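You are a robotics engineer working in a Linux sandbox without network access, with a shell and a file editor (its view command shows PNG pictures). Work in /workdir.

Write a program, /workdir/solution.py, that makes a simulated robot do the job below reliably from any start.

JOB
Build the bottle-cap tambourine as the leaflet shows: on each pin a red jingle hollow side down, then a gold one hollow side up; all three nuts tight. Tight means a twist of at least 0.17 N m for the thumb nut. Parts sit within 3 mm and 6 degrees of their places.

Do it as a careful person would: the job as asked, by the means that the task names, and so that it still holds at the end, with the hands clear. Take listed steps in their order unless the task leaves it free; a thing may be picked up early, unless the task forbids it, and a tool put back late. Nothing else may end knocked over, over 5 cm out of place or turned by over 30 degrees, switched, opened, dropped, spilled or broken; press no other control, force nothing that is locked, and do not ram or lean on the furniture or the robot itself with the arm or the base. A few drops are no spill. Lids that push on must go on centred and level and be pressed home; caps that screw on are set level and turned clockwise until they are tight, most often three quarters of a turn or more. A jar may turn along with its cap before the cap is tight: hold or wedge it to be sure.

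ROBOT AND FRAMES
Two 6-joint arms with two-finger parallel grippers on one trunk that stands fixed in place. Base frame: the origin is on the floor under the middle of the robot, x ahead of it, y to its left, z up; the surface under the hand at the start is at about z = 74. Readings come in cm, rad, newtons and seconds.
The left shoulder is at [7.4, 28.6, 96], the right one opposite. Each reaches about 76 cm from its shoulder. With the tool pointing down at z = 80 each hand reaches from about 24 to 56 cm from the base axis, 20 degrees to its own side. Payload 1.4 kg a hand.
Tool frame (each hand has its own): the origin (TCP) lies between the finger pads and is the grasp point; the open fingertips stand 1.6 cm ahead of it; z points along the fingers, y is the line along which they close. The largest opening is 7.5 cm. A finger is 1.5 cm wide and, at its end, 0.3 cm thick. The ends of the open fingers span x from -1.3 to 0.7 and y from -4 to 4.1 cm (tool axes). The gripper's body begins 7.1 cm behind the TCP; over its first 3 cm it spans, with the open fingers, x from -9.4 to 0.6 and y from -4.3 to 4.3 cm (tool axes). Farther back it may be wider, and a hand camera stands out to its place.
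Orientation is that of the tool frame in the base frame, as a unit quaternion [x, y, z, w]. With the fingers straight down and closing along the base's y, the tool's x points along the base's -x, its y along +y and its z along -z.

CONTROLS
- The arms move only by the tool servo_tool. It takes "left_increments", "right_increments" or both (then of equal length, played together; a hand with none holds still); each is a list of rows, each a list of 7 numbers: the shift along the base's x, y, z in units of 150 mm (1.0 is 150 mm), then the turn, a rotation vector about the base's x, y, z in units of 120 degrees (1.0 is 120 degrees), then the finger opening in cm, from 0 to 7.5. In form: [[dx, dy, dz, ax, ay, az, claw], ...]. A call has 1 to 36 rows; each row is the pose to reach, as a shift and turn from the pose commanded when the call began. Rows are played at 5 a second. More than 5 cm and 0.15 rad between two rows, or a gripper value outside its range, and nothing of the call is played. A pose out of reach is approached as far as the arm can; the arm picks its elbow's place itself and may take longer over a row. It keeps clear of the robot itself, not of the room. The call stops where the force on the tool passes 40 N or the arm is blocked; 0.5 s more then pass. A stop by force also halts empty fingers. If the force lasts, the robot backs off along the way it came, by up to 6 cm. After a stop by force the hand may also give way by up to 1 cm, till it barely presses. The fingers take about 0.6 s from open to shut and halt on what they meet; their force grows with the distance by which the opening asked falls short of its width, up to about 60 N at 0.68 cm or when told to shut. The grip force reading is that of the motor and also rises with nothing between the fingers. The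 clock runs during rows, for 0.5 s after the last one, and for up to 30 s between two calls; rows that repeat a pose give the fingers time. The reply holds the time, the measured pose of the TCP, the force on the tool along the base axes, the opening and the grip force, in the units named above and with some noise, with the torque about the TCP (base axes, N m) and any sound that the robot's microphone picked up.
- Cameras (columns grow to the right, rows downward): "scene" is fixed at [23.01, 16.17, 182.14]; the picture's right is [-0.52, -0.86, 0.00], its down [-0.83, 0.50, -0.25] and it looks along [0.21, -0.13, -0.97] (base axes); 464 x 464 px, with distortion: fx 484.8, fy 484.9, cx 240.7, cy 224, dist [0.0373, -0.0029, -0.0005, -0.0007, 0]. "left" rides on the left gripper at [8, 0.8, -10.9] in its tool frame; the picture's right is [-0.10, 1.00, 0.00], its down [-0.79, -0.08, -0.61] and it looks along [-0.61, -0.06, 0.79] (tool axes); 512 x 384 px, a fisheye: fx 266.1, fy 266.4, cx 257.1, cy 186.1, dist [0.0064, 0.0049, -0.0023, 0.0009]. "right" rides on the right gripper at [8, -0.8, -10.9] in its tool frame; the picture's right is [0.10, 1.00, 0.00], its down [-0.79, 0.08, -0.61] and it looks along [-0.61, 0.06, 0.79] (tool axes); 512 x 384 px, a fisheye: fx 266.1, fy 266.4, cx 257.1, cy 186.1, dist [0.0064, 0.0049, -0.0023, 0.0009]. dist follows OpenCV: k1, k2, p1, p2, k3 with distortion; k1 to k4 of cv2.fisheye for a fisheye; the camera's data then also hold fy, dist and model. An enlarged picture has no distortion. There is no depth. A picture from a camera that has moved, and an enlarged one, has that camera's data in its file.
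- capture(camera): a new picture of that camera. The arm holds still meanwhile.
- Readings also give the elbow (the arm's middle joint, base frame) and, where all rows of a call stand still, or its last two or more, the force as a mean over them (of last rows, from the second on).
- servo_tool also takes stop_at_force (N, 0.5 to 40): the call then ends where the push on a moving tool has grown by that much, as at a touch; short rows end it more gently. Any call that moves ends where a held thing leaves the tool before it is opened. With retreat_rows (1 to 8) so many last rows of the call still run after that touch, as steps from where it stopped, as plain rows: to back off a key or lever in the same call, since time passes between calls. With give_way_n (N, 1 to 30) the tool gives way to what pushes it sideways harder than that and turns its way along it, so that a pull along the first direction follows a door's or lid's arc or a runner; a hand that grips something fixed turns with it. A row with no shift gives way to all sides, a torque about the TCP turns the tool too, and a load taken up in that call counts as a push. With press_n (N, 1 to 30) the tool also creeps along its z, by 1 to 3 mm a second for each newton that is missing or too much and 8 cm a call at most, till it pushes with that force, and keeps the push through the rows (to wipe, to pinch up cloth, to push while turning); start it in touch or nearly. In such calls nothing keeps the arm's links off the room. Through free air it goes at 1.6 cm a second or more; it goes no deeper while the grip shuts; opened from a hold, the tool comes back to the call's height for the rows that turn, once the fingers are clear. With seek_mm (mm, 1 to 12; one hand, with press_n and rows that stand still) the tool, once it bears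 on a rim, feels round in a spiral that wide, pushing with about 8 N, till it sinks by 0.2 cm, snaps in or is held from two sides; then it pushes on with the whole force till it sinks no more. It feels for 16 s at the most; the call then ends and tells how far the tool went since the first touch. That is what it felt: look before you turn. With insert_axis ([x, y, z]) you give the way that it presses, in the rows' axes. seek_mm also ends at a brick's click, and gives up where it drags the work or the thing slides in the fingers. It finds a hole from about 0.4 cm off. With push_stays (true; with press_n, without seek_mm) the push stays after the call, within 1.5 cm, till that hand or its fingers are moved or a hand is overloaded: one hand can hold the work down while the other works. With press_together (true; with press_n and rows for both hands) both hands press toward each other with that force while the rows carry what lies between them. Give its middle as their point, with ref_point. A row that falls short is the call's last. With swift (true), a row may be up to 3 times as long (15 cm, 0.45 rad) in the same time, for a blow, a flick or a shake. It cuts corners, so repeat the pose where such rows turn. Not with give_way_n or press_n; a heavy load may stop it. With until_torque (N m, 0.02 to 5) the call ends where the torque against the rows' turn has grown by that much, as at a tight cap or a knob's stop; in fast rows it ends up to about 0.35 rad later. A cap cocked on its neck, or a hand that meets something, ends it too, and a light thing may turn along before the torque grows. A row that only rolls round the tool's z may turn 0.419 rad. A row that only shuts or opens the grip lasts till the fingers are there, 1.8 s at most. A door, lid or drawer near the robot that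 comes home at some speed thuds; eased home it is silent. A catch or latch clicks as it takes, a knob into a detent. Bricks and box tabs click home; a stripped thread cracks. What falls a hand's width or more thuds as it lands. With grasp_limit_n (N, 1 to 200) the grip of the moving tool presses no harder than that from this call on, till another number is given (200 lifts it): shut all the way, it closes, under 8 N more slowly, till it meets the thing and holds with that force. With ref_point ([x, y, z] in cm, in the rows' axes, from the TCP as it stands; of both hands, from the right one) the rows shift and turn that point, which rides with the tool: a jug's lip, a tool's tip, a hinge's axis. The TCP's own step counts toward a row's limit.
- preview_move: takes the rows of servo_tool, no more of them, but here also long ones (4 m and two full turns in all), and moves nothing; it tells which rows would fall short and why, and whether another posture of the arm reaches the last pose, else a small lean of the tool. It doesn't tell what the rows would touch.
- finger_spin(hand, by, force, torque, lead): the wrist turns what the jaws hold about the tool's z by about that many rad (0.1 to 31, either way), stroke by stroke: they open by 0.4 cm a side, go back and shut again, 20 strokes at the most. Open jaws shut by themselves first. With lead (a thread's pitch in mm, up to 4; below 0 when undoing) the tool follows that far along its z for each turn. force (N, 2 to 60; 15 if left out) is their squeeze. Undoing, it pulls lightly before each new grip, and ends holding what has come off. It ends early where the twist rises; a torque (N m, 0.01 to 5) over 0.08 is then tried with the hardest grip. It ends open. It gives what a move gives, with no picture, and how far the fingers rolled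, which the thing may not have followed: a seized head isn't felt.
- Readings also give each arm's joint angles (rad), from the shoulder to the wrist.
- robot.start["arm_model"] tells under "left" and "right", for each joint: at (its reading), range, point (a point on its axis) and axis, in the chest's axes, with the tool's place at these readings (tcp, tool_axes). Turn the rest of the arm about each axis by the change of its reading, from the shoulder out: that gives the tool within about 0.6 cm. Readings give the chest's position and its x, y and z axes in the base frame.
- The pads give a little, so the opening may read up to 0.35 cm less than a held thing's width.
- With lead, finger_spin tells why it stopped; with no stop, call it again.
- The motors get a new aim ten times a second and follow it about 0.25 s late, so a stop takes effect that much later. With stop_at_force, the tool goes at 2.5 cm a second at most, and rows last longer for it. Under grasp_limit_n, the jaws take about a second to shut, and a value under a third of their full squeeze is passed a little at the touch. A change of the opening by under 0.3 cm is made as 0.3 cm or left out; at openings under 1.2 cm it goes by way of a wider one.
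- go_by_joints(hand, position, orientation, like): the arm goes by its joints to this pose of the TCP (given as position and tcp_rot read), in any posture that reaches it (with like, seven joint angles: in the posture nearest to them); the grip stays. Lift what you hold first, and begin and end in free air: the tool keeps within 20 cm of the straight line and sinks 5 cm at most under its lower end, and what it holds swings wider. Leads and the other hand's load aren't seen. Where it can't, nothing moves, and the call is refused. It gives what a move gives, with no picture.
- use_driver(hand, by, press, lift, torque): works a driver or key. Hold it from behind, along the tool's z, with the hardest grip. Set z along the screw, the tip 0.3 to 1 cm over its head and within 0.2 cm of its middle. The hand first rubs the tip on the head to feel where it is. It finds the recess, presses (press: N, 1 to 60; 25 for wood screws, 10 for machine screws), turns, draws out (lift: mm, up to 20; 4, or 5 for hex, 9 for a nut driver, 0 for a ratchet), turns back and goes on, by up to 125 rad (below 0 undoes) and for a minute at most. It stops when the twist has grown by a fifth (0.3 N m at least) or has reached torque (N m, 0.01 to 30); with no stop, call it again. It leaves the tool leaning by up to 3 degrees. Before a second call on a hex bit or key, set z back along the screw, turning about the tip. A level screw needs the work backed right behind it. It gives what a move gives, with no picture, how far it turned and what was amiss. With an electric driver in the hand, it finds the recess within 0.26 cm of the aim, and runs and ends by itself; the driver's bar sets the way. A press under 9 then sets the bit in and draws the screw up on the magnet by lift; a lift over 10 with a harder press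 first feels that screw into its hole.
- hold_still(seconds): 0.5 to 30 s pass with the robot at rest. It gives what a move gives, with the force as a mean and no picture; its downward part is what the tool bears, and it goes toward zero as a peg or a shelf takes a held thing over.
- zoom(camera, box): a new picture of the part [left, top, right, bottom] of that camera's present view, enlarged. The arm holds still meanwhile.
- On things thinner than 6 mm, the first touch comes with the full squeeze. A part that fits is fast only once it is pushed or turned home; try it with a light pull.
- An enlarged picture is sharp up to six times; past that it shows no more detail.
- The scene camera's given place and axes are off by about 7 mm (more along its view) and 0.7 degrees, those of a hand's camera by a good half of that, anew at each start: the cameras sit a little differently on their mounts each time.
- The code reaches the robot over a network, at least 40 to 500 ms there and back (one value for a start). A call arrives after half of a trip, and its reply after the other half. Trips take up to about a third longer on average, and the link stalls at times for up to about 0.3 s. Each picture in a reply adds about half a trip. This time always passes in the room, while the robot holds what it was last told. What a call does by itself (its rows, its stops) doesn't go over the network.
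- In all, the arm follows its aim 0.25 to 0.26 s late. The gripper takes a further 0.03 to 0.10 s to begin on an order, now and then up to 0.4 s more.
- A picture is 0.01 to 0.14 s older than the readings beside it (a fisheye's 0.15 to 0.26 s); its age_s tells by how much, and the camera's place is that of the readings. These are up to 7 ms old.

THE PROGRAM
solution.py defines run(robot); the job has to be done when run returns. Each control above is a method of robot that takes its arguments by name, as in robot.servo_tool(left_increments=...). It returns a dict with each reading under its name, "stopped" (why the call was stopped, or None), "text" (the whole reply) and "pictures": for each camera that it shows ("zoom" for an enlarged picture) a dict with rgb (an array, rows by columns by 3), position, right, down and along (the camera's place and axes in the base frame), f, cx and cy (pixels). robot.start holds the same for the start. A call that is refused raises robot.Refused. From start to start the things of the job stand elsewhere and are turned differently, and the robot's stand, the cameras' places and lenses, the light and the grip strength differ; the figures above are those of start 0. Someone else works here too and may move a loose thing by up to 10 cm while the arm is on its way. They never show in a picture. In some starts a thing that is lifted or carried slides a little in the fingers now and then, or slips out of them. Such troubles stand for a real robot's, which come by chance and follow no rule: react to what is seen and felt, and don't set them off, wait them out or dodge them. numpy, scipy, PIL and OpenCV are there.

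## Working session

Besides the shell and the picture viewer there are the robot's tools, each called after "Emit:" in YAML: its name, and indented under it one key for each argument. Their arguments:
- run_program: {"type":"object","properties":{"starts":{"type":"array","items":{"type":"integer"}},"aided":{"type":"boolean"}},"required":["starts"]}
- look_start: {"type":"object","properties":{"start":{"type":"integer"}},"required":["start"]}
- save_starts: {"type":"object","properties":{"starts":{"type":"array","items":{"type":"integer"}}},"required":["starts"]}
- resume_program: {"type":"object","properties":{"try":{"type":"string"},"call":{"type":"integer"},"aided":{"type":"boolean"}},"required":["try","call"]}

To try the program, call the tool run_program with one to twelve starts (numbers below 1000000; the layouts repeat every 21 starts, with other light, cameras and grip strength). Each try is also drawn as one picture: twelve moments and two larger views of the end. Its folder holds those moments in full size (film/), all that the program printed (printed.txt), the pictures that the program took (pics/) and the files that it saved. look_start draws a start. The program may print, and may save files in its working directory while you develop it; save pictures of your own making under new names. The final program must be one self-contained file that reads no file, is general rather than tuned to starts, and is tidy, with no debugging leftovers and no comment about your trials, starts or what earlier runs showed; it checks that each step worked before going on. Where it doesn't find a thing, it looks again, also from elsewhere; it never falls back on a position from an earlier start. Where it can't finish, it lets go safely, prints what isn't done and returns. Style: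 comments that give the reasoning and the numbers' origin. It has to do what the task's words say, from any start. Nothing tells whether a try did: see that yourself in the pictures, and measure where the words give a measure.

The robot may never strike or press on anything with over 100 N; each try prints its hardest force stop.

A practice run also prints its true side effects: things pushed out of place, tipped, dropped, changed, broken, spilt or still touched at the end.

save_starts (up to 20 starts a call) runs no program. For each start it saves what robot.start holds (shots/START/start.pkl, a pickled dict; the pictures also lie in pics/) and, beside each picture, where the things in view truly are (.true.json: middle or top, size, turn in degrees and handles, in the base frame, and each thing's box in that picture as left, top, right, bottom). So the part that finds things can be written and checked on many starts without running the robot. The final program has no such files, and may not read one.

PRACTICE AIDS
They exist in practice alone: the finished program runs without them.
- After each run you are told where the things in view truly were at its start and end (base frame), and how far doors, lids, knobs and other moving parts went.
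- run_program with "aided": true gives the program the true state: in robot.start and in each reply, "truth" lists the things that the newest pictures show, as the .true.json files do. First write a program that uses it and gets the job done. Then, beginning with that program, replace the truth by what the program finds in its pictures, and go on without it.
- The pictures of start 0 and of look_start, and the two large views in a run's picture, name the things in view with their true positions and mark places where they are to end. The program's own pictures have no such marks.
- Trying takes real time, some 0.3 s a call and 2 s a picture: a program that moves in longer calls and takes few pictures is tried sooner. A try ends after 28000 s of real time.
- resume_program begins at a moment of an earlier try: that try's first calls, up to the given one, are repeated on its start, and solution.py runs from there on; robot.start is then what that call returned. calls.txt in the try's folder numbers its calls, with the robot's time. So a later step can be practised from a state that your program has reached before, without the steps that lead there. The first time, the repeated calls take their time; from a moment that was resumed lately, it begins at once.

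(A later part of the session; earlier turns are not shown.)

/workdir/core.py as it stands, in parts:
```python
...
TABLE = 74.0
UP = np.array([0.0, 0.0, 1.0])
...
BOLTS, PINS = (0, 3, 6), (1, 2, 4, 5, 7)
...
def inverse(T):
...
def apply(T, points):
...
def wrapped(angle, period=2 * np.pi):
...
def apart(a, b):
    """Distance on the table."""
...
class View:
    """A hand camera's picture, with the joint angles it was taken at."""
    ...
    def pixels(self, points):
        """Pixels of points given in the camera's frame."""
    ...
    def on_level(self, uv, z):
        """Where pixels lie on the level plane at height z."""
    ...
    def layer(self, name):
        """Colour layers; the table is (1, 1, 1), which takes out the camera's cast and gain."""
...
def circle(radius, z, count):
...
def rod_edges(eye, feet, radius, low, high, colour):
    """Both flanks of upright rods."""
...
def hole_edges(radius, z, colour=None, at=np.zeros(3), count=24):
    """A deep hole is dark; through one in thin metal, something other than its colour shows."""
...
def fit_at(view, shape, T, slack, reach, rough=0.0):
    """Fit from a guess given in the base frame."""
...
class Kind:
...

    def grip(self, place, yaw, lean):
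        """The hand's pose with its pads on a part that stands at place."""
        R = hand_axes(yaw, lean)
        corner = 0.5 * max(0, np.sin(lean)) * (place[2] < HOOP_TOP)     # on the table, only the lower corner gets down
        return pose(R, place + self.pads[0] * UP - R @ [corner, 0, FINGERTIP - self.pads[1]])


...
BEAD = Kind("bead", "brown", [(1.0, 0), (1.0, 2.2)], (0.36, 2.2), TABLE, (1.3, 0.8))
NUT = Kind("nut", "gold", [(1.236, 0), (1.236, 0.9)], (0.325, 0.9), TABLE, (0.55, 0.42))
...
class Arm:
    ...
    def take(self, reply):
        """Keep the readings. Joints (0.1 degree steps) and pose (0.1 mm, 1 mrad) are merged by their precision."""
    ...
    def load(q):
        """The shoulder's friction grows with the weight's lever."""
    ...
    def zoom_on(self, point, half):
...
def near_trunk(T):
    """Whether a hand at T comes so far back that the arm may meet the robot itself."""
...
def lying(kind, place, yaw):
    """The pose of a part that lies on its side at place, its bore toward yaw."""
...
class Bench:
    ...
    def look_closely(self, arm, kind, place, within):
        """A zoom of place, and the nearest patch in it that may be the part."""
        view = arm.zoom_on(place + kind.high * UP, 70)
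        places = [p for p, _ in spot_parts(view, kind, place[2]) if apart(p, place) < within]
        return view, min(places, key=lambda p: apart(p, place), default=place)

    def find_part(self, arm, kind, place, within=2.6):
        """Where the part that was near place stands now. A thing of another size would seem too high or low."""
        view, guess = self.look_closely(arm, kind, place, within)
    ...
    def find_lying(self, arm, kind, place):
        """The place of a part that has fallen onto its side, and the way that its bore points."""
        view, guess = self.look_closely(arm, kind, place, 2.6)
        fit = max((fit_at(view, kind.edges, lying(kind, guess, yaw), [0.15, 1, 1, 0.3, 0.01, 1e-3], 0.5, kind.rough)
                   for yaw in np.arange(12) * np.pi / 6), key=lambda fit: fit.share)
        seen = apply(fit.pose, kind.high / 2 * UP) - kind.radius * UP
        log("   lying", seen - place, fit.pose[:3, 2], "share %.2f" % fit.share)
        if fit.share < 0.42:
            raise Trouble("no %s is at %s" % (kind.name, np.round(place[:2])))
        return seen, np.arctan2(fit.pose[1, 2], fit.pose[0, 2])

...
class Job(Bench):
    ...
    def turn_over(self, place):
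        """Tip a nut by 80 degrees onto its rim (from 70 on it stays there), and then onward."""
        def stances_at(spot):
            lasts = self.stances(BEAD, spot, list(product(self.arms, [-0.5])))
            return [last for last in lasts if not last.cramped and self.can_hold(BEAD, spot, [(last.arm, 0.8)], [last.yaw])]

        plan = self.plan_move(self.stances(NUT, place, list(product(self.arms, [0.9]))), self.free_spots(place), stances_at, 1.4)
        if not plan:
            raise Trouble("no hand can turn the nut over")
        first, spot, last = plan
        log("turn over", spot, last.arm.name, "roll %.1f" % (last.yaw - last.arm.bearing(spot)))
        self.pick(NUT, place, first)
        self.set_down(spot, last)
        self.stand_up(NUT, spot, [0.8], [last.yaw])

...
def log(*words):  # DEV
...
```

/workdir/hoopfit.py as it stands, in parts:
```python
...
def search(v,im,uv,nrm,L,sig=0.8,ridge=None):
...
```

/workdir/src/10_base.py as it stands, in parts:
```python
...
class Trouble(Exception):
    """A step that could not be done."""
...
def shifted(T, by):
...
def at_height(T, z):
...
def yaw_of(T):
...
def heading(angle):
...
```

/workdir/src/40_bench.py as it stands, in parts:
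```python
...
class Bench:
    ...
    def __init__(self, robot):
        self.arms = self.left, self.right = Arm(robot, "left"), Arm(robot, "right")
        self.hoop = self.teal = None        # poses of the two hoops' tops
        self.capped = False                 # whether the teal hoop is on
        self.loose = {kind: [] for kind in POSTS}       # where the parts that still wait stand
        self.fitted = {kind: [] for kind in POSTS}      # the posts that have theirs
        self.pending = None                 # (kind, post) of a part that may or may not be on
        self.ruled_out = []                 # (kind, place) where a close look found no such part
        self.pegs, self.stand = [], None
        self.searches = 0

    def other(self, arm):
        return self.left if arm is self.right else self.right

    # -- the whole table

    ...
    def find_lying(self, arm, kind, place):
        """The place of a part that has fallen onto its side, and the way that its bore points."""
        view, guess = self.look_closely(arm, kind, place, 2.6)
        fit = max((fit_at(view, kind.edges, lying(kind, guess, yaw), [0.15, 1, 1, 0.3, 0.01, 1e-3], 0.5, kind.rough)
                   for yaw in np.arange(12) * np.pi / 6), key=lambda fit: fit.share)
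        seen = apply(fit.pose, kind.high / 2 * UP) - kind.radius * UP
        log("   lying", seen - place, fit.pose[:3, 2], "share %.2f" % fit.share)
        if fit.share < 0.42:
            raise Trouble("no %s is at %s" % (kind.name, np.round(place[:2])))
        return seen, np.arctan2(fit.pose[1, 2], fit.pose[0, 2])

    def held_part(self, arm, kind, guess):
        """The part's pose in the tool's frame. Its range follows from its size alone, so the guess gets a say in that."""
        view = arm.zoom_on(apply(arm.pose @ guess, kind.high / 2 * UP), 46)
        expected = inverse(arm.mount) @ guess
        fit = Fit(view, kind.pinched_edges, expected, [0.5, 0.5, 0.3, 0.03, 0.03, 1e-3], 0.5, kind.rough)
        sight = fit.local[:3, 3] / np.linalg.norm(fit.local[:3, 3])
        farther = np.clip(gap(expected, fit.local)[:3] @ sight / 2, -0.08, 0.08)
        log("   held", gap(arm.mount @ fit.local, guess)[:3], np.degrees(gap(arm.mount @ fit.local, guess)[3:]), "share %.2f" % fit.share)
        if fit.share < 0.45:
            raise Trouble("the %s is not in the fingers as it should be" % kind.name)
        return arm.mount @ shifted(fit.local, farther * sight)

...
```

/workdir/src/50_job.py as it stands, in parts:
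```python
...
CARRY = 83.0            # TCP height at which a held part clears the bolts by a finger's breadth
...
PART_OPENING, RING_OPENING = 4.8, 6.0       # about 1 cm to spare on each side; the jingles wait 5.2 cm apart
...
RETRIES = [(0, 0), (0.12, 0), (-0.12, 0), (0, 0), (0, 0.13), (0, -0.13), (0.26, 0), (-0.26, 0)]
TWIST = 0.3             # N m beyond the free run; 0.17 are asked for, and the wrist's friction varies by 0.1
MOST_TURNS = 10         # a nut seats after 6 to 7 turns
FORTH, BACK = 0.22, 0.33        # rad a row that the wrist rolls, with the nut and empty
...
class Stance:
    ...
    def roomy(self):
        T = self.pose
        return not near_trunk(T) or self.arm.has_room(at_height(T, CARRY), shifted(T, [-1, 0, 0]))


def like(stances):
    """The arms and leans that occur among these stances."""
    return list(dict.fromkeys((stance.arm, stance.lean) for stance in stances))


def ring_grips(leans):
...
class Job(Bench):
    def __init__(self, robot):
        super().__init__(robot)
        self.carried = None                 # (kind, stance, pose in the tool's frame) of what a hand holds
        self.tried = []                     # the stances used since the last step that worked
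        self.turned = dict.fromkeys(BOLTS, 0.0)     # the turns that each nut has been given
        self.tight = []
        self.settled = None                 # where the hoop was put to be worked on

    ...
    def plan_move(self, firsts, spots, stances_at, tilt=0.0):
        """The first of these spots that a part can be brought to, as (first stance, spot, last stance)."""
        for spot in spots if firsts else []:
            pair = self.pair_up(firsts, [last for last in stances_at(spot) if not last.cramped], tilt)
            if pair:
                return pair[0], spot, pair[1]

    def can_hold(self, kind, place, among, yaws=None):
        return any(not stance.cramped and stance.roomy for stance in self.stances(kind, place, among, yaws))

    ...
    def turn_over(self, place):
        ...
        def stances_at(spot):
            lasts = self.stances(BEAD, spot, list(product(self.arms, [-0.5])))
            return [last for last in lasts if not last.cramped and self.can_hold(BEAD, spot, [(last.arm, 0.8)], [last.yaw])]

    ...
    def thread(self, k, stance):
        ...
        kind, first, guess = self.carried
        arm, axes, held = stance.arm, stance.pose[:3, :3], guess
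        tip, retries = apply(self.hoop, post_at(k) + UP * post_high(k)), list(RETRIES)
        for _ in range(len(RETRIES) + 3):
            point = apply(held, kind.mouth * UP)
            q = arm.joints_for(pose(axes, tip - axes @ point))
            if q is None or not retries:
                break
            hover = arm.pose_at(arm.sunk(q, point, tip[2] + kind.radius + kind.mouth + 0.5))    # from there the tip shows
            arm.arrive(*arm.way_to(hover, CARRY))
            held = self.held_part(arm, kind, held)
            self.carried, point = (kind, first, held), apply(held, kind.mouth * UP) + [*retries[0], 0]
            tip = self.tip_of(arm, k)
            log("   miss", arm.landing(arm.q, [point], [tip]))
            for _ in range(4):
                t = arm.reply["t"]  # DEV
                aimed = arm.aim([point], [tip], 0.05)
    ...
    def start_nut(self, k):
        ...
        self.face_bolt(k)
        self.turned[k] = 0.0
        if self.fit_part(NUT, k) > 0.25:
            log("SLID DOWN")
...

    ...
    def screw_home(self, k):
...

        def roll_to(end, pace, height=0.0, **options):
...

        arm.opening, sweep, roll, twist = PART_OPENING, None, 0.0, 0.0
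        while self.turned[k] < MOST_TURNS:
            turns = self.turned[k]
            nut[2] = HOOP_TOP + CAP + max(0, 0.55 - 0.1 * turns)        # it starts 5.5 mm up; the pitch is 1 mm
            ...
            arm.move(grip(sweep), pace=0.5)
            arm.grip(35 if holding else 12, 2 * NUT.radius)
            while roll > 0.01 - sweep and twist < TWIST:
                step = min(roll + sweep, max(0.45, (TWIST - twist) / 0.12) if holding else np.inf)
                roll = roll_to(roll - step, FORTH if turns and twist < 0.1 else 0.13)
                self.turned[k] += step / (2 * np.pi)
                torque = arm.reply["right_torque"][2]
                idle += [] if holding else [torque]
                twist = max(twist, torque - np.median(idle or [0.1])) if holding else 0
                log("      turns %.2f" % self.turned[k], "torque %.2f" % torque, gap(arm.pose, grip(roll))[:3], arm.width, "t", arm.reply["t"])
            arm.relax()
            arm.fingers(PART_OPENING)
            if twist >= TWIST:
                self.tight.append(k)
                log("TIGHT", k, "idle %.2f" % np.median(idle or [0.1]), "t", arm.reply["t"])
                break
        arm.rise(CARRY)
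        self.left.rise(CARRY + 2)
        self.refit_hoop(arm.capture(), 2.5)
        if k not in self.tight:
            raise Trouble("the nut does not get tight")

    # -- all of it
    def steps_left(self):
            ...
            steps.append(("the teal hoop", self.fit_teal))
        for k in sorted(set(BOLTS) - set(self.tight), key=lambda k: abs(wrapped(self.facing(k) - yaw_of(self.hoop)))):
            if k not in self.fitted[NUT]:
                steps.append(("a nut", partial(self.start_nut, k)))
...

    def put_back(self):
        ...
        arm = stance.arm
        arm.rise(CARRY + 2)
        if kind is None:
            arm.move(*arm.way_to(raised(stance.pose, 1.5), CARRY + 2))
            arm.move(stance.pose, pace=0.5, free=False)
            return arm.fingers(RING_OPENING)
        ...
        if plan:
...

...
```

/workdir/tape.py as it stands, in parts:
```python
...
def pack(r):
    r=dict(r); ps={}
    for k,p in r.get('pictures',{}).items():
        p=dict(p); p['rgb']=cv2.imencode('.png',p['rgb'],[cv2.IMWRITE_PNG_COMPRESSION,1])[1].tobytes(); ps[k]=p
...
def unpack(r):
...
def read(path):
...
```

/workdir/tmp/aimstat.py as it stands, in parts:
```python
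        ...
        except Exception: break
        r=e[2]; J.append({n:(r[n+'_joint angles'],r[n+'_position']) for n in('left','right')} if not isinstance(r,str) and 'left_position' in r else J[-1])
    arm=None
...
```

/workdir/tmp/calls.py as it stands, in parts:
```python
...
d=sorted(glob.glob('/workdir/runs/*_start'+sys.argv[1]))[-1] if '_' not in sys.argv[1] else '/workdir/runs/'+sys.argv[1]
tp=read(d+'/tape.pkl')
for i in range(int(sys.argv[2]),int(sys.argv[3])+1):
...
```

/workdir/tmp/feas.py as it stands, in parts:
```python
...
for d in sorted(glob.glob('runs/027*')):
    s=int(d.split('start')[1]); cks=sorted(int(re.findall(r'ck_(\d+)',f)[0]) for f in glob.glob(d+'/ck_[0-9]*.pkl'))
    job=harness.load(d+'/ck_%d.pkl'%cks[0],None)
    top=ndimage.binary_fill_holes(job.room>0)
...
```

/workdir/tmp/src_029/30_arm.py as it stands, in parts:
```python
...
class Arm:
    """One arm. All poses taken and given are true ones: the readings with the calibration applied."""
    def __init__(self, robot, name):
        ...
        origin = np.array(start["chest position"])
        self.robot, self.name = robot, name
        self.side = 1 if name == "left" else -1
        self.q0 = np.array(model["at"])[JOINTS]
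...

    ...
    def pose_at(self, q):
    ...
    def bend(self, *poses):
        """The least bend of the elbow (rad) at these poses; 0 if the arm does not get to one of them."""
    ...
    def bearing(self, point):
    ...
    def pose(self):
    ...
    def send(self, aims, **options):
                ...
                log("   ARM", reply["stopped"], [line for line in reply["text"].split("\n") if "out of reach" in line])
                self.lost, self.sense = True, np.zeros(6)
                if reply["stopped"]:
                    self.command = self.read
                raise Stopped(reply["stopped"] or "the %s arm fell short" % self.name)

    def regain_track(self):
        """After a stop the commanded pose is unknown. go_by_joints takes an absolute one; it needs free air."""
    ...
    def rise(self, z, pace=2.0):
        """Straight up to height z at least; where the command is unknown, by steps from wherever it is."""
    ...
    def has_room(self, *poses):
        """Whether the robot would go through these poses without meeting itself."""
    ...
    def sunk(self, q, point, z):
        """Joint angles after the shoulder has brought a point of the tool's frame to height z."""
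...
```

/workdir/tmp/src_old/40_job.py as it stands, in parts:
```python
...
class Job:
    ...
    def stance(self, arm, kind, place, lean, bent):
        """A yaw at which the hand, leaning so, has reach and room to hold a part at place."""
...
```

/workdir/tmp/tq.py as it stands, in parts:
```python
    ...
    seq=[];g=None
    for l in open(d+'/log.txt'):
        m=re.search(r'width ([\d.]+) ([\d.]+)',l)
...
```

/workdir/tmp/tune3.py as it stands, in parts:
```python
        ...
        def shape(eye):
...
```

View /workdir/tmp/m.png

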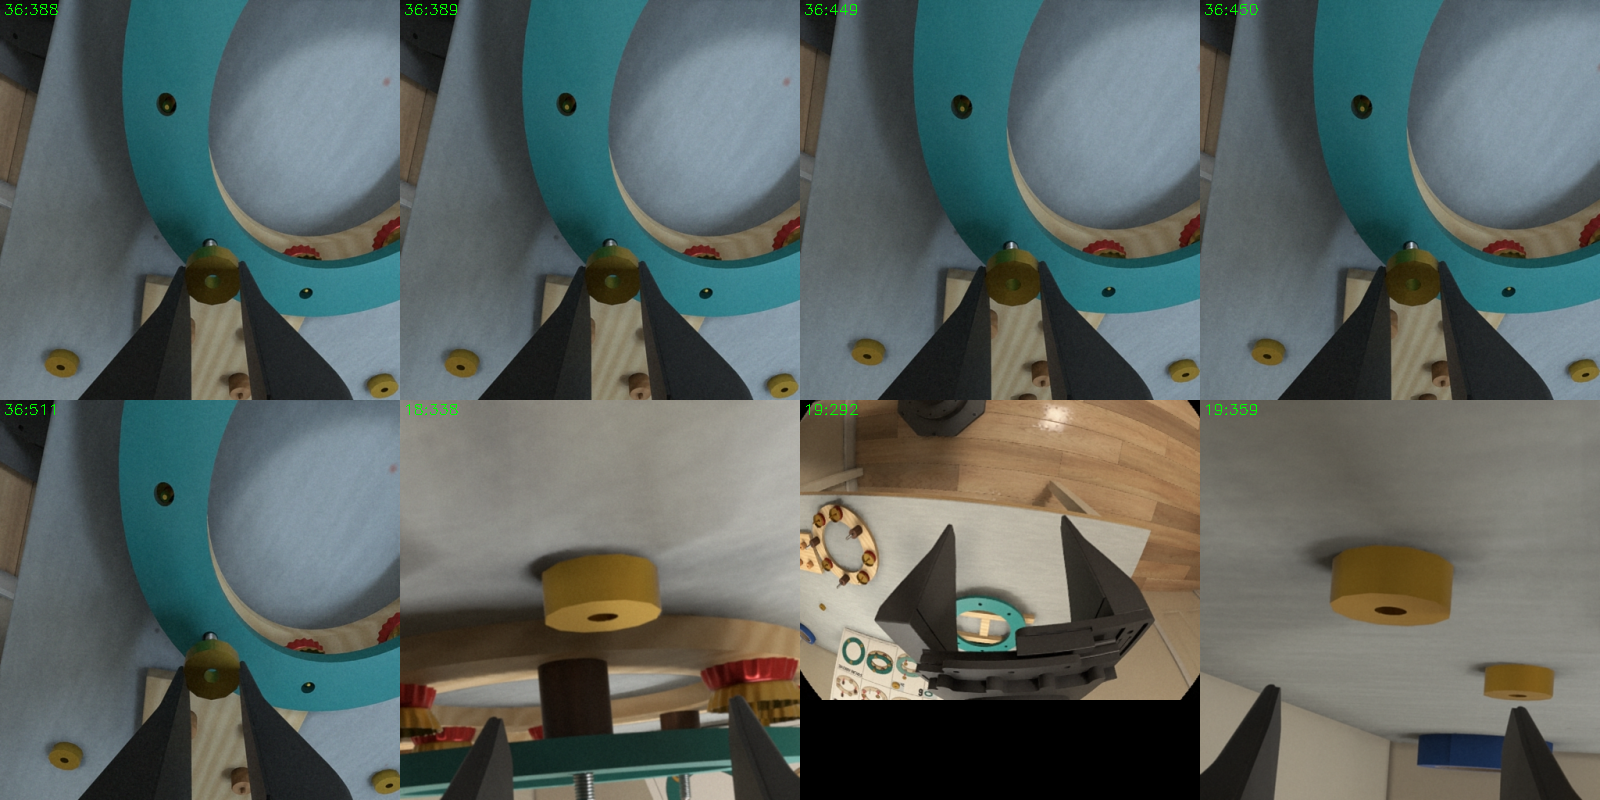

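```bash
cd /workdir && cp -r src tmp/src_030 && python3 - <<'EOF'
def sub(p,*pairs):
    s=open(p).read()
    for a,b in pairs:
        assert s.count(a)==1,(p,a,s.count(a))
        s=s.replace(a,b)
    open(p,'w').write(s)
sub('src/20_vision.py',('''    def grip(self, place, yaw, lean):''','''    def lying_edges(self, eye):
        """From any side: a rim is part of the outline where just one of the two faces that meet there is in view."""
        edges = rod_edges(eye, [np.zeros(3)], self.radius, 0.15, self.high, self.colour)
        for z, end in ((0, -UP), (self.high, UP)):
            rim, along, out = circle(self.radius, z, 48)
            facing = (eye - z * UP) @ end / np.linalg.norm(eye)
            shown = (((eye - rim) * out).sum(1) > 0) != (facing > 0)
            edges += [(rim[shown], along[shown], out[shown] + end, self.colour)] + hole_edges(self.hole[0], z, count=12) * int(facing > 0.5)
        return edges

    def grip(self, place, yaw, lean):'''))
sub('src/40_bench.py',('''        view, guess = self.look_closely(arm, kind, place, 2.6)
        fit = max((fit_at(view, kind.edges, lying(kind, guess, yaw), [0.15, 1, 1, 0.3, 0.01, 1e-3], 0.5, kind.rough)
                   for yaw in np.arange(12) * np.pi / 6), key=lambda fit: fit.share)
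''','''        view = arm.zoom_on(place + kind.high * UP, 70)
        patch = view.on_level(np.argwhere(view.layer(kind.colour) > 0.5)[::5, ::-1], place[2] + kind.radius) - kind.radius * UP
        guess = np.median([p for p in patch if apart(p, place) < 3] or [place], axis=0)
        fit = max((fit_at(view, kind.lying_edges, lying(kind, guess, yaw), [0.15, 1, 1, 0.3, 0.01, 1e-3], 0.5, kind.rough)
                   for yaw in np.arange(12) * np.pi / 12), key=lambda fit: fit.share)
'''))
EOF
./build.sh; cat > tmp/lyi.py <<'EOF'
import sys; sys.path.insert(0,'/workdir')
import numpy as np, core, harness, glob, re, cv2, os
from core import *
from tape import read, unpack
ims=[]
for d in sorted(sum((glob.glob('/workdir/runs/%s_*'%p) for p in sys.argv[1:]),[])):
    L=open(d+'/log.txt').read().split('\n'); tp=None; kind=NUT
    cks=sorted(int(re.search(r'ck_(\d+)',f).group(1)) for f in glob.glob(d+'/ck_[0-9]*'))
    for l in L:
        m=re.search(r'\] +(?:found )?(bead|nut) (?:from|\d)',l)
        if m: kind=BEAD if m.group(1)=='bead' else NUT
        if 'turn over' in l: kind=NUT
        m=re.match(r'\[(\d+)\] +lying (\[.*?\]) (\[.*?\]) share ([\d.]+)',l)
        if not m or not cks: continue
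        tp=tp or read(d+'/tape.pkl'); c=int(m.group(1))
        if tp[c][0]!='zoom': continue
        job=harness.load(d+'/ck_%d.pkl'%cks[0],None)
        arm=job.left if tp[c][1]['camera']=='left' else job.right
        arm.take(next(e[2] for e in tp[c::-1] if isinstance(e[2],dict) and 'left_position' in e[2]))
        view=View(arm,unpack(tp[c][2])['pictures']['zoom'])
        box=tp[c][1]['box']; wide=arm.lens; wide.q=arm.q
        place=np.r_[wide.on_level(np.array([(box[0]+box[2])/2,(box[1]+box[3])/2]),TABLE+kind.high)[:2],TABLE]
        arm.zoom_on=lambda *a:view
        out=[]; core.log=lambda *w: out.append(w)
        fits=[]; fa=core.fit_at
        def spy(*a,**k): fits.append(fa(*a,**k)); return fits[-1]
        core.fit_at=spy
        try: job.find_lying(arm,kind,place)
        except Trouble: pass
        core.fit_at=fa
        f=max(fits,key=lambda f:f.share)
        old=np.array(m.group(3)[1:-1].split(),float); new=out[0][2]
        print(d[-12:],c,kind.name,'old',m.group(2),m.group(4),'new',out[0][1],out[0][3],'dyaw %.0f'%np.degrees(wrapped(np.arctan2(new[1],new[0])-np.arctan2(old[1],old[0]),np.pi)))
        im=view.rgb[...,::-1].copy()
        for e in kind.lying_edges(inverse(f.local)[:3,3]):
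            if len(e[0]):
                for u,v in view.pixels(apply(f.local,e[0])): cv2.circle(im,(int(u),int(v)),2,(0,255,0),-1)
        u,v=np.clip(view.pixels(f.local[:3,3]).astype(int),160,im.shape[0]-160)
        im=cv2.resize(im[v-160:v+160,u-160:u+160],(160,160),interpolation=cv2.INTER_AREA); cv2.putText(im,'%s:%d %.2f'%(d[-3:],c,f.share),(2,12),0,0.4,(255,255,255),1); ims.append(im)
ims+=[ims[0]*0]*(-len(ims)%10)
cv2.imwrite('/workdir/tmp/m.png',np.vstack([np.hstack(ims[i:i+10]) for i in range(0,len(ims),10)]))
EOF
./py tmp/lyi.py 027 028 029 030 | cut -c1-130
```

```text
027_start100 80 bead old [ 0.21  0.34 -0.12] 0.98 new [ 0.2   0.35 -0.12] share 1.00 dyaw 0
027_start100 82 bead old [ 0.12  0.41 -0.16] 0.77 new [ 0.11  0.4  -0.06] share 0.83 dyaw -0
/027_start44 62 bead old [-0.53  0.09 -0.04] 1.00 new [-0.54  0.06 -0.04] share 0.97 dyaw -0
/027_start44 66 bead old [-0.62  0.04  0.01] 0.84 new [-0.61  0.04  0.01] share 0.99 dyaw -0
/027_start50 68 bead old [ 0.03  0.06 -0.21] 0.96 new [ 0.02  0.07 -0.19] share 0.99 dyaw 0
/027_start50 70 bead old [-0.15 -0.01 -0.32] 0.91 new [-0.18 -0.02 -0.32] share 0.92 dyaw 0
/027_start51 50 bead old [ 0.49  0.86 -0.1 ] 0.94 new [ 0.48  0.84 -0.1 ] share 0.92 dyaw 0
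/027_start51 53 bead old [ 0.5   0.92 -0.18] 0.90 new [ 0.51  0.93 -0.18] share 0.89 dyaw 0
/027_start56 67 bead old [0.26 0.24 0.02] 0.93 new [0.29 0.28 0.01] share 0.97 dyaw 0
/027_start56 69 bead old [ 0.2   0.3  -0.12] 0.91 new [ 0.24  0.31 -0.12] share 0.92 dyaw 0
/027_start58 80 bead old [-0.21  0.34 -0.09] 0.98 new [-0.18  0.37 -0.09] share 0.97 dyaw 0
/027_start58 82 bead old [-0.32  0.3  -0.13] 0.89 new [-0.31  0.29 -0.  ] share 1.00 dyaw 0
/027_start59 69 bead old [ 0.01 -0.14  0.04] 0.96 new [-0.   -0.12  0.03] share 0.97 dyaw 0
/027_start59 72 bead old [-0.05 -0.12  0.04] 0.94 new [-0.06 -0.08  0.02] share 0.97 dyaw -0
/027_start59 113 bead old [-0. -0.  0.] 0.00 new [-0. -0.  0.] share 0.00 dyaw -0
/027_start60 67 bead old [-0.1  -0.02 -0.08] 0.98 new [-0.08 -0.01 -0.09] share 1.00 dyaw -0
/027_start60 69 bead old [-0.1   0.01 -0.11] 0.90 new [-0.05 -0.   -0.11] share 0.93 dyaw -0
/027_start60 109 bead old [0. 0. 0.] 0.00 new [ 0.  0. -0.] share 0.00 dyaw 0
/027_start60 140 bead old [0.21 0.18 0.  ] 0.03 new [-0.58  0.56 -0.01] share 0.01 dyaw 59
/027_start61 49 bead old [ 0.05 -0.02 -0.09] 0.94 new [ 0.08 -0.01 -0.08] share 0.92 dyaw 0
/027_start61 51 bead old [-0.03 -0.01 -0.11] 0.93 new [ 0.02 -0.04 -0.12] share 0.93 dyaw -0
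/027_start77 68 bead old [ 0.27 -0.31  0.01] 0.96 new [ 0.27 -0.29  0.01] share 1.00 dyaw -0
/027_start77 70 bead old [ 0.22 -0.29  0.04] 1.00 new [ 0.22 -0.28  0.05] share 1.00 dyaw -0
/027_start79 81 bead old [ 0.02  0.53 -0.06] 0.97 new [ 0.03  0.5  -0.05] share 0.99 dyaw 0
/027_start79 84 bead old [-0.1   0.55 -0.15] 0.76 new [-0.12  0.53 -0.1 ] share 0.93 dyaw -0
/027_start80 69 bead old [ 0.11 -0.18  0.05] 0.90 new [ 0.1  -0.18  0.05] share 0.86 dyaw 0
/027_start80 72 bead old [ 0.08 -0.17 -0.03] 0.81 new [ 0.07 -0.19  0.  ] share 0.93 dyaw 0
028_start107 245 bead old [-0. -0.  0.] 0.00 new [2.45 0.99 0.03] share 0.05 dyaw -25
028_start108 282 bead old [ 0.02 -0.05 -0.  ] 0.00 new [-0. -0.  0.] share 0.00 dyaw 1
028_start112 278 bead old [ 1.07 -0.29  0.  ] 0.15 new [2.61 0.51 0.  ] share 0.21 dyaw -23
028_start112 332 bead old [0.33 0.13 0.  ] 0.14 new [2.71 0.15 0.02] share 0.17 dyaw 87
028_start116 348 bead old [ 0. -0.  0.] 0.00 new [ 0. -0.  0.] share 0.00 dyaw 0
029_start105 62 nut old [0.08 0.22 0.06] 0.56 new [0.06 0.17 0.07] share 0.64 dyaw -1
029_start106 64 nut old [ 0.26  0.38 -0.17] 0.58 new [ 0.22  0.33 -0.16] share 0.70 dyaw 0
029_start110 63 nut old [ 0.24 -0.36  0.02] 0.63 new [ 0.25 -0.36  0.03] share 0.71 dyaw 0
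029_start111 74 nut old [-0.25  0.6  -0.11] 0.60 new [-0.22  0.6  -0.11] share 0.71 dyaw 1
029_start113 61 nut old [-0.69  0.1  -0.29] 0.58 new [-0.67  0.05 -0.27] share 0.63 dyaw -0
029_start115 75 nut old [ 0.17 -0.23 -0.01] 0.57 new [ 0.2  -0.26 -0.01] share 0.67 dyaw 1
030_start117 352 nut old [-0.11  0.08 -0.24] 0.53 new [-0.17  0.12 -0.22] share 0.64 dyaw -0
030_start117 557 nut old [ 0.35  0.56 -0.22] 0.57 new [ 0.37  0.54 -0.21] share 0.64 dyaw 0
030_start120 383 nut old [ 0.52  0.37 -0.21] 0.57 new [ 0.48  0.41 -0.2 ] share 0.66 dyaw -1
030_start120 610 nut old [ 0.29  0.48 -0.16] 0.54 new [ 0.32  0.48 -0.15] share 0.61 dyaw -1
030_start121 356 nut old [ 0.08 -0.23 -0.13] 0.53 new [ 0.05 -0.19 -0.11] share 0.61 dyaw 0
030_start121 413 nut old [ 0.42 -0.01 -0.14] 0.57 new [ 0.36  0.04 -0.14] share 0.63 dyaw -1
030_start122 338 nut old [ 0.27  0.4  -0.18] 0.56 new [ 0.31  0.38 -0.17] share 0.69 dyaw -0
030_start122 422 nut old [-0.09 -0.56 -0.23] 0.62 new [-0.09 -0.56 -0.22] share 0.71 dyaw -0
030_start123 336 nut old [ 0.57  0.09 -0.02] 0.55 new [ 0.54  0.06 -0.01] share 0.64 dyaw 0
030_start124 347 nut old [ 0.16  0.61 -0.13] 0.58 new [ 0.14  0.65 -0.13] share 0.67 dyaw 0
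030_start124 399 nut old [-0.05  0.28 -0.11] 0.54 new [-0.06  0.27 -0.09] share 0.64 dyaw -1
030_start125 363 nut old [ 0.21  0.   -0.1 ] 0.65 new [ 0.26 -0.04 -0.09] share 0.73 dyaw -0
030_start125 621 nut old [ 0.24  1.06 -0.25] 0.51 new [ 0.14  0.93 -0.05] share 0.47 dyaw 0
030_start125 625 nut old [-0.16  0.15 -0.05] 0.34 new [-0.06  1.05 -0.09] share 0.48 dyaw 85
030_start125 664 nut old [ 0.18  0.67 -0.15] 0.55 new [ 0.12  0.66 -0.11] share 0.60 dyaw 1
030_start125 668 nut old [ 0.64  0.21 -0.05] 0.31 new [-0.12  0.59 -0.12] share 0.53 dyaw -73
030_start125 707 nut old [0.07 0.3  0.37] 0.76 new [0.05 0.29 0.36] share 0.76 dyaw -0
030_start125 712 nut old [ 0.16 -0.07  0.  ] 0.34 new [-0.06  0.62 -0.13] share 0.55 dyaw 90
030_start125 751 nut old [ 0.14  1.1  -0.03] 0.37 new [ 0.04  1.03 -0.04] share 0.45 dyaw 2
030_start125 790 nut old [ 0.17  0.68 -0.12] 0.58 new [ 0.11  0.61 -0.06] share 0.59 dyaw 0
030_start125 794 nut old [ 0.12 -0.08 -0.02] 0.34 new [-0.11  0.58 -0.1 ] share 0.57 dyaw 89
030_start125 833 nut old [-0.07  0.24  0.4 ] 0.59 new [-0.09  0.25  0.39] share 0.71 dyaw -0
030_start125 838 nut old [ 0.15 -0.11 -0.02] 0.33 new [-0.08  0.58 -0.08] share 0.53 dyaw 89
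030_start129 278 bead old [ 0.  0. -0.] 0.00 new [ 0.  0. -0.] share 0.00 dyaw 0
030_start129 396 nut old [ 0.08  0.51 -0.1 ] 0.58 new [ 0.05  0.5  -0.09] share 0.61 dyaw 0
030_start129 748 nut old [ 0.07  0.17 -0.11] 0.59 new [ 0.08  0.17 -0.1 ] share 0.71 dyaw -1
030_start130 354 nut old [ 0.23 -0.36 -0.18] 0.53 new [ 0.19 -0.37 -0.18] share 0.61 dyaw 1
030_start130 715 nut old [ 0.12 -0.04 -0.09] 0.57 new [ 0.18 -0.07 -0.08] share 0.67 dyaw 0
030_start136 350 nut old [ 0.03  0.08 -0.02] 0.56 new [ 0.03  0.12 -0.02] share 0.67 dyaw 1
030_start136 890 nut old [-0.73 -0.11 -0.01] 0.54 new [-0.77 -0.09 -0.01] share 0.64 dyaw 0
```

View /workdir/tmp/m.png

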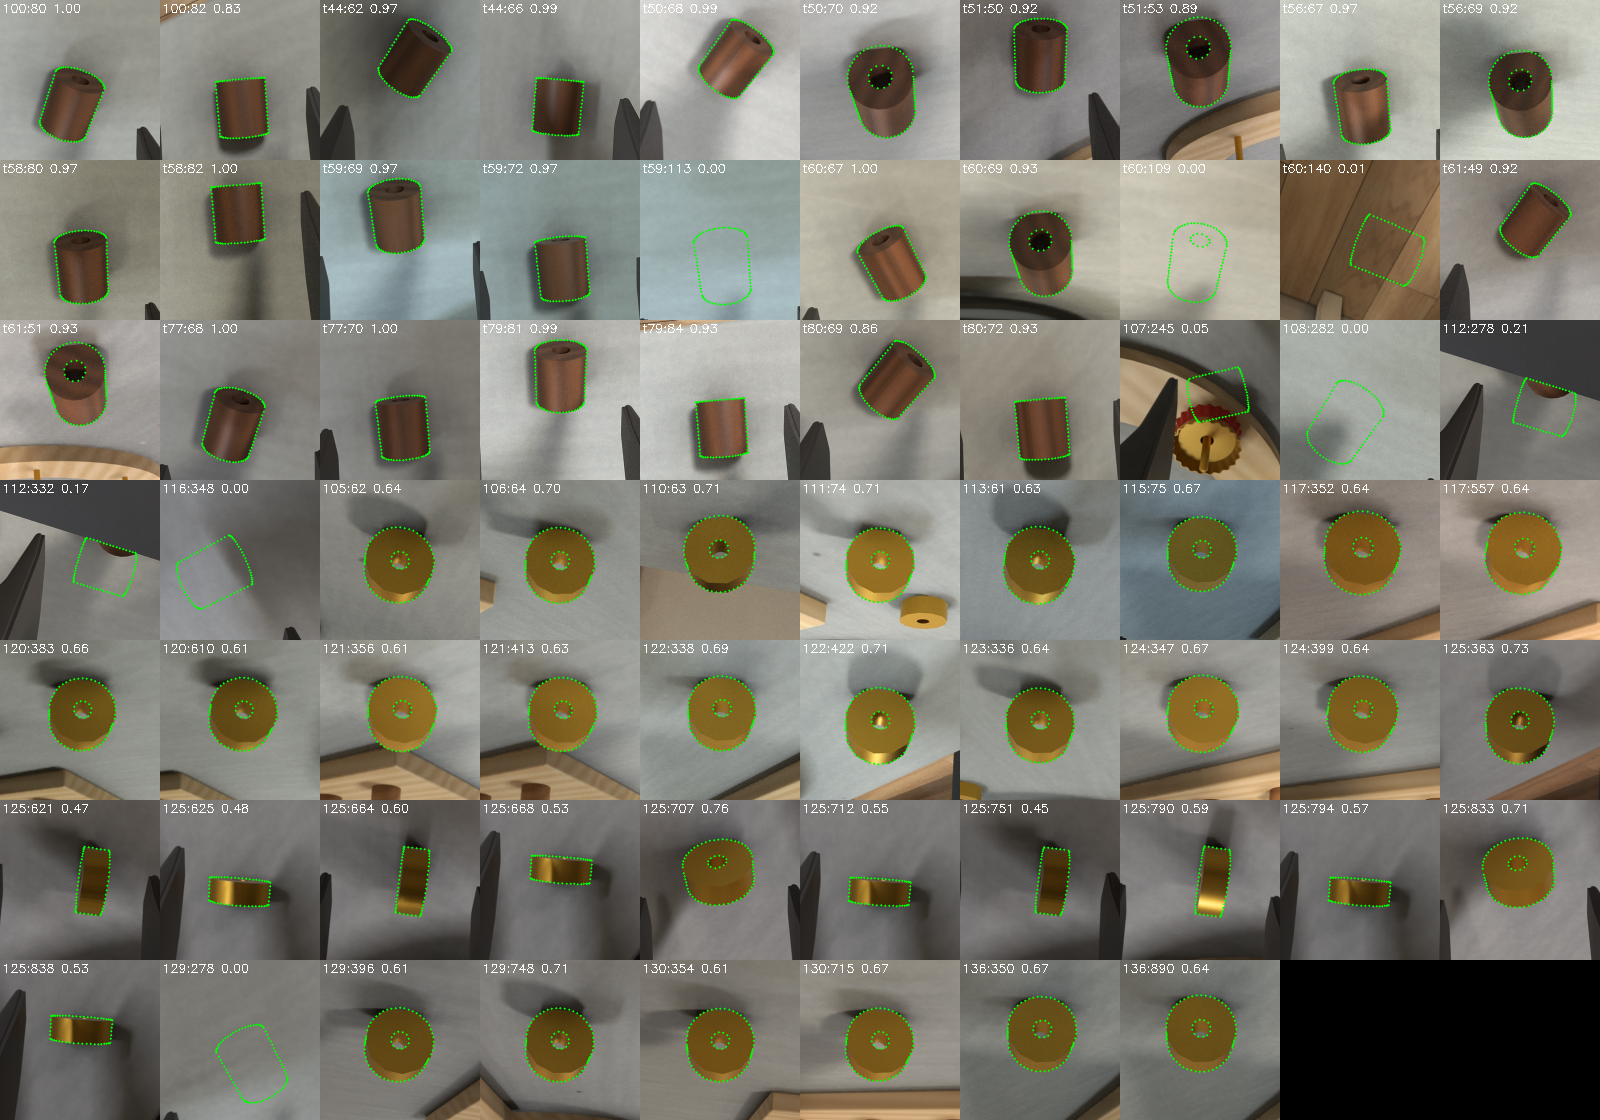

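```bash
cd /workdir && cat > tmp/sub.py <<'EOF'
def sub(p,*pairs):
    p='/workdir/src/'+p
    s=open(p).read()
    for a,b in pairs:
        assert s.count(a)==1,(p,a,s.count(a))
        s=s.replace(a,b)
    open(p,'w').write(s)
EOF
python3 - <<'EOF'
import sys; sys.path.insert(0,'/workdir/tmp')
from sub import sub
sub('40_bench.py',("[0.15, 1, 1, 0.3, 0.01, 1e-3], 0.5, kind.rough)","[0.15, 1, 1, 0.3, 0.01, 1e-3], 0.5, 0.11)"),
("        if fit.share < 0.42:","        if fit.share < 0.45:"),
('''        self.arms = self.left, self.right = Arm(robot, "left"), Arm(robot, "right")
''','''        self.arms = self.left, self.right = Arm(robot, "left"), Arm(robot, "right")
        self.left.other, self.right.other = self.right, self.left
'''),
('''    def other(self, arm):
        return self.left if arm is self.right else self.right

''',''))
sub('30_arm.py',('''                self.lost, self.sense = True, np.zeros(6)
                if reply["stopped"]:
                    self.command = self.read
''','''                for arm in (self, self.other) if reply["stopped"] else ():      # a stop sets the commands of both anew
                    arm.take(reply)
                    arm.command, arm.lost = arm.read, True
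                self.lost = True
'''),
('''        self.robot, self.name = robot, name
''','''        self.robot, self.name, self.other = robot, name, None
'''))
import re
for f in ('40_bench.py','50_job.py'):
    p='/workdir/src/'+f; s=open(p).read()
    s=re.sub(r'self\.other\(([a-z.]+)\)',r'\1.other',s); open(p,'w').write(s)
sub('50_job.py',
('''TWIST = 0.3             # N m beyond the free run; 0.17 are asked for, and the wrist's friction varies by 0.1
''','''# N m beyond the free run: 0.17 are asked for, and a reading is good to 0.05. The less will do where the fingers slip.
TWIST, LEAST_TWIST = 0.3, 0.24
'''),
('''        self.tight = []
''','''        self.twist = dict.fromkeys(BOLTS, 0.0)      # and the most twist that it has taken
'''),
('''        arm.opening, sweep, roll, twist = PART_OPENING, None, 0.0, 0.0
        while self.turned[k] < MOST_TURNS:
''','''        arm.opening, sweep, roll = PART_OPENING, None, 0.0
        while self.turned[k] < MOST_TURNS and self.twist[k] < TWIST:
'''),
('''            arm.grip(35 if holding else 12, 2 * NUT.radius)
            while roll > 0.01 - sweep and twist < TWIST:
                step = min(roll + sweep, max(0.45, (TWIST - twist) / 0.12) if holding else np.inf)
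                roll = roll_to(roll - step, FORTH if turns and twist < 0.1 else 0.13)
''','''            arm.grip(50 if holding else 12, 2 * NUT.radius)     # the pads pass on about 0.012 N m for each newton
            while roll > 0.01 - sweep and self.twist[k] < TWIST:
                # A seated nut gains 0.07 N m a radian; steps reckoned with 0.12 don't overshoot.
                step = min(roll + sweep, max(0.45, (TWIST - self.twist[k]) / 0.12) if holding else np.inf)
                roll = roll_to(roll - step, FORTH if turns and self.twist[k] < 0.1 else 0.13)
'''),
('''                idle += [] if holding else [torque]
                twist = max(twist, torque - np.median(idle or [0.1])) if holding else 0
''','''                if holding:
                    self.twist[k] = max(self.twist[k], torque - np.median(idle or [0.1]))
                else:
                    idle.append(torque)
'''),
('''            if twist >= TWIST:
                self.tight.append(k)
                log("TIGHT", k, "idle %.2f" % np.median(idle or [0.1]), "t", arm.reply["t"])
                break
''','''        log("TIGHT" if self.twist[k] >= LEAST_TWIST else "LOOSE", k, "idle %.2f" % np.median(idle or [0.1]), "t", arm.reply["t"])
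'''),
('''        if k not in self.tight:
            raise Trouble("the nut does not get tight")
''','''        if self.twist[k] < LEAST_TWIST:
            raise Trouble("the nut does not get tight")
'''),
('''        for k in sorted(set(BOLTS) - set(self.tight), key=lambda k: abs(wrapped(self.facing(k) - yaw_of(self.hoop)))):
''','''        loose = [k for k in BOLTS if self.twist[k] < LEAST_TWIST]
        for k in sorted(loose, key=lambda k: abs(wrapped(self.facing(k) - yaw_of(self.hoop)))):
'''),
('''        self.turned[k] = 0.0
''','''        self.turned[k] = self.twist[k] = 0.0
'''),
('''            arm.rise(CARRY + 2)

    def build''','''            arm.rise(CARRY + 2)
        self.left.regain_track()        # in case the right arm was stopped on its way up

    def build'''),
('''        return not near_trunk(T) or self.arm.has_room(at_height(T, CARRY), shifted(T, [-1, 0, 0]))
''','''        return not near_trunk(T) or self.arm.has_room(at_height(T, CARRY), shifted(T, [-1, 0, 0]))

    @property
    def easy(self):
        """Clear of tall things, and with 1.5 cm of reach to spare."""
        outward = 1.5 * heading(self.arm.bearing(self.pose[:3, 3]))
        return not self.cramped and self.arm.bend(shifted(at_height(self.pose, CARRY), outward)) > 0
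'''),
("[last for last in stances_at(spot) if not last.cramped], tilt)","[last for last in stances_at(spot) if last.easy], tilt)"),
("return any(not stance.cramped and stance.roomy for stance","return any(stance.easy and stance.roomy for stance"),
("return [last for last in lasts if not last.cramped and self.can_hold(","return [last for last in lasts if last.easy and self.can_hold("),
('''            hover = arm.pose_at(arm.sunk(q, point, tip[2] + kind.radius + kind.mouth + 0.5))    # from there the tip shows
''','''            hover = arm.pose_at(arm.sunk(q, point, tip[2] + kind.radius + kind.mouth + (0.9 if self.capped else 0.5)))      # from there the tip shows
'''),
)
EOF
./build.sh; grep -n "other" src/[345]*.py | grep -v "other, p\|for other\|other\[" | cut -c1-150; ./py tmp/lyi.py 028 030 | awk '{print $1,$2,$3,$(NF-2)}' | tr '\n' ';' | cut -c1-1500; grep -h " bolt " runs/028*/log.txt runs/030*/log.txt | awk '{print $NF}' | sort -n | awk '{a[NR]=$1} END{print NR, a[1],a[int(NR*.05)],a[int(NR*.1)],a[int(NR*.25)],a[int(NR*.5)]}'
```

```text
src/30_arm.py:21:        self.robot, self.name, self.other = robot, name, None
src/30_arm.py:138:                for arm in (self, self.other) if reply["stopped"] else ():      # a stop sets the commands of both anew
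src/30_arm.py:289:            if height() < floor:        # the other joints creep a little with each stroke
src/40_bench.py:35:        self.left.other, self.right.other = self.right, self.left
src/40_bench.py:52:        """Out of the other arm's way and view."""
src/40_bench.py:59:        self.park(arm.other)
src/40_bench.py:277:        """Where the part that was near place stands now. A thing of another size would seem too high or low."""
src/50_job.py:83:            self.park(a.arm.other)
src/50_job.py:223:        self.park(arm.other)
src/50_job.py:358:            self.park(arm.other)
src/50_job.py:401:        self.park(arm.other)
028_start107 245 bead 0.05;028_start108 282 bead 0.00;028_start112 278 bead 0.21;028_start112 332 bead 0.17;028_start116 348 bead 0.00;030_start117 352 nut 0.64;030_start117 557 nut 0.69;030_start120 383 nut 0.69;030_start120 610 nut 0.67;030_start121 356 nut 0.63;030_start121 413 nut 0.71;030_start122 338 nut 0.71;030_start122 422 nut 0.77;030_start123 336 nut 0.67;030_start124 347 nut 0.74;030_start124 399 nut 0.67;030_start125 363 nut 0.74;030_start125 621 nut 0.59;030_start125 625 nut 0.52;030_start125 664 nut 0.72;030_start125 668 nut 0.66;030_start125 707 nut 0.84;030_start125 712 nut 0.64;030_start125 751 nut 0.55;030_start125 790 nut 0.62;030_start125 794 nut 0.64;030_start125 833 nut 0.74;030_start125 838 nut 0.55;030_start129 278 bead 0.00;030_start129 396 nut 0.63;030_start129 748 nut 0.74;030_start130 354 nut 0.66;030_start130 715 nut 0.71;030_start136 350 nut 0.73;030_start136 890 nut 0.66;
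202 0.17 0.47 0.60 0.70 0.80
```

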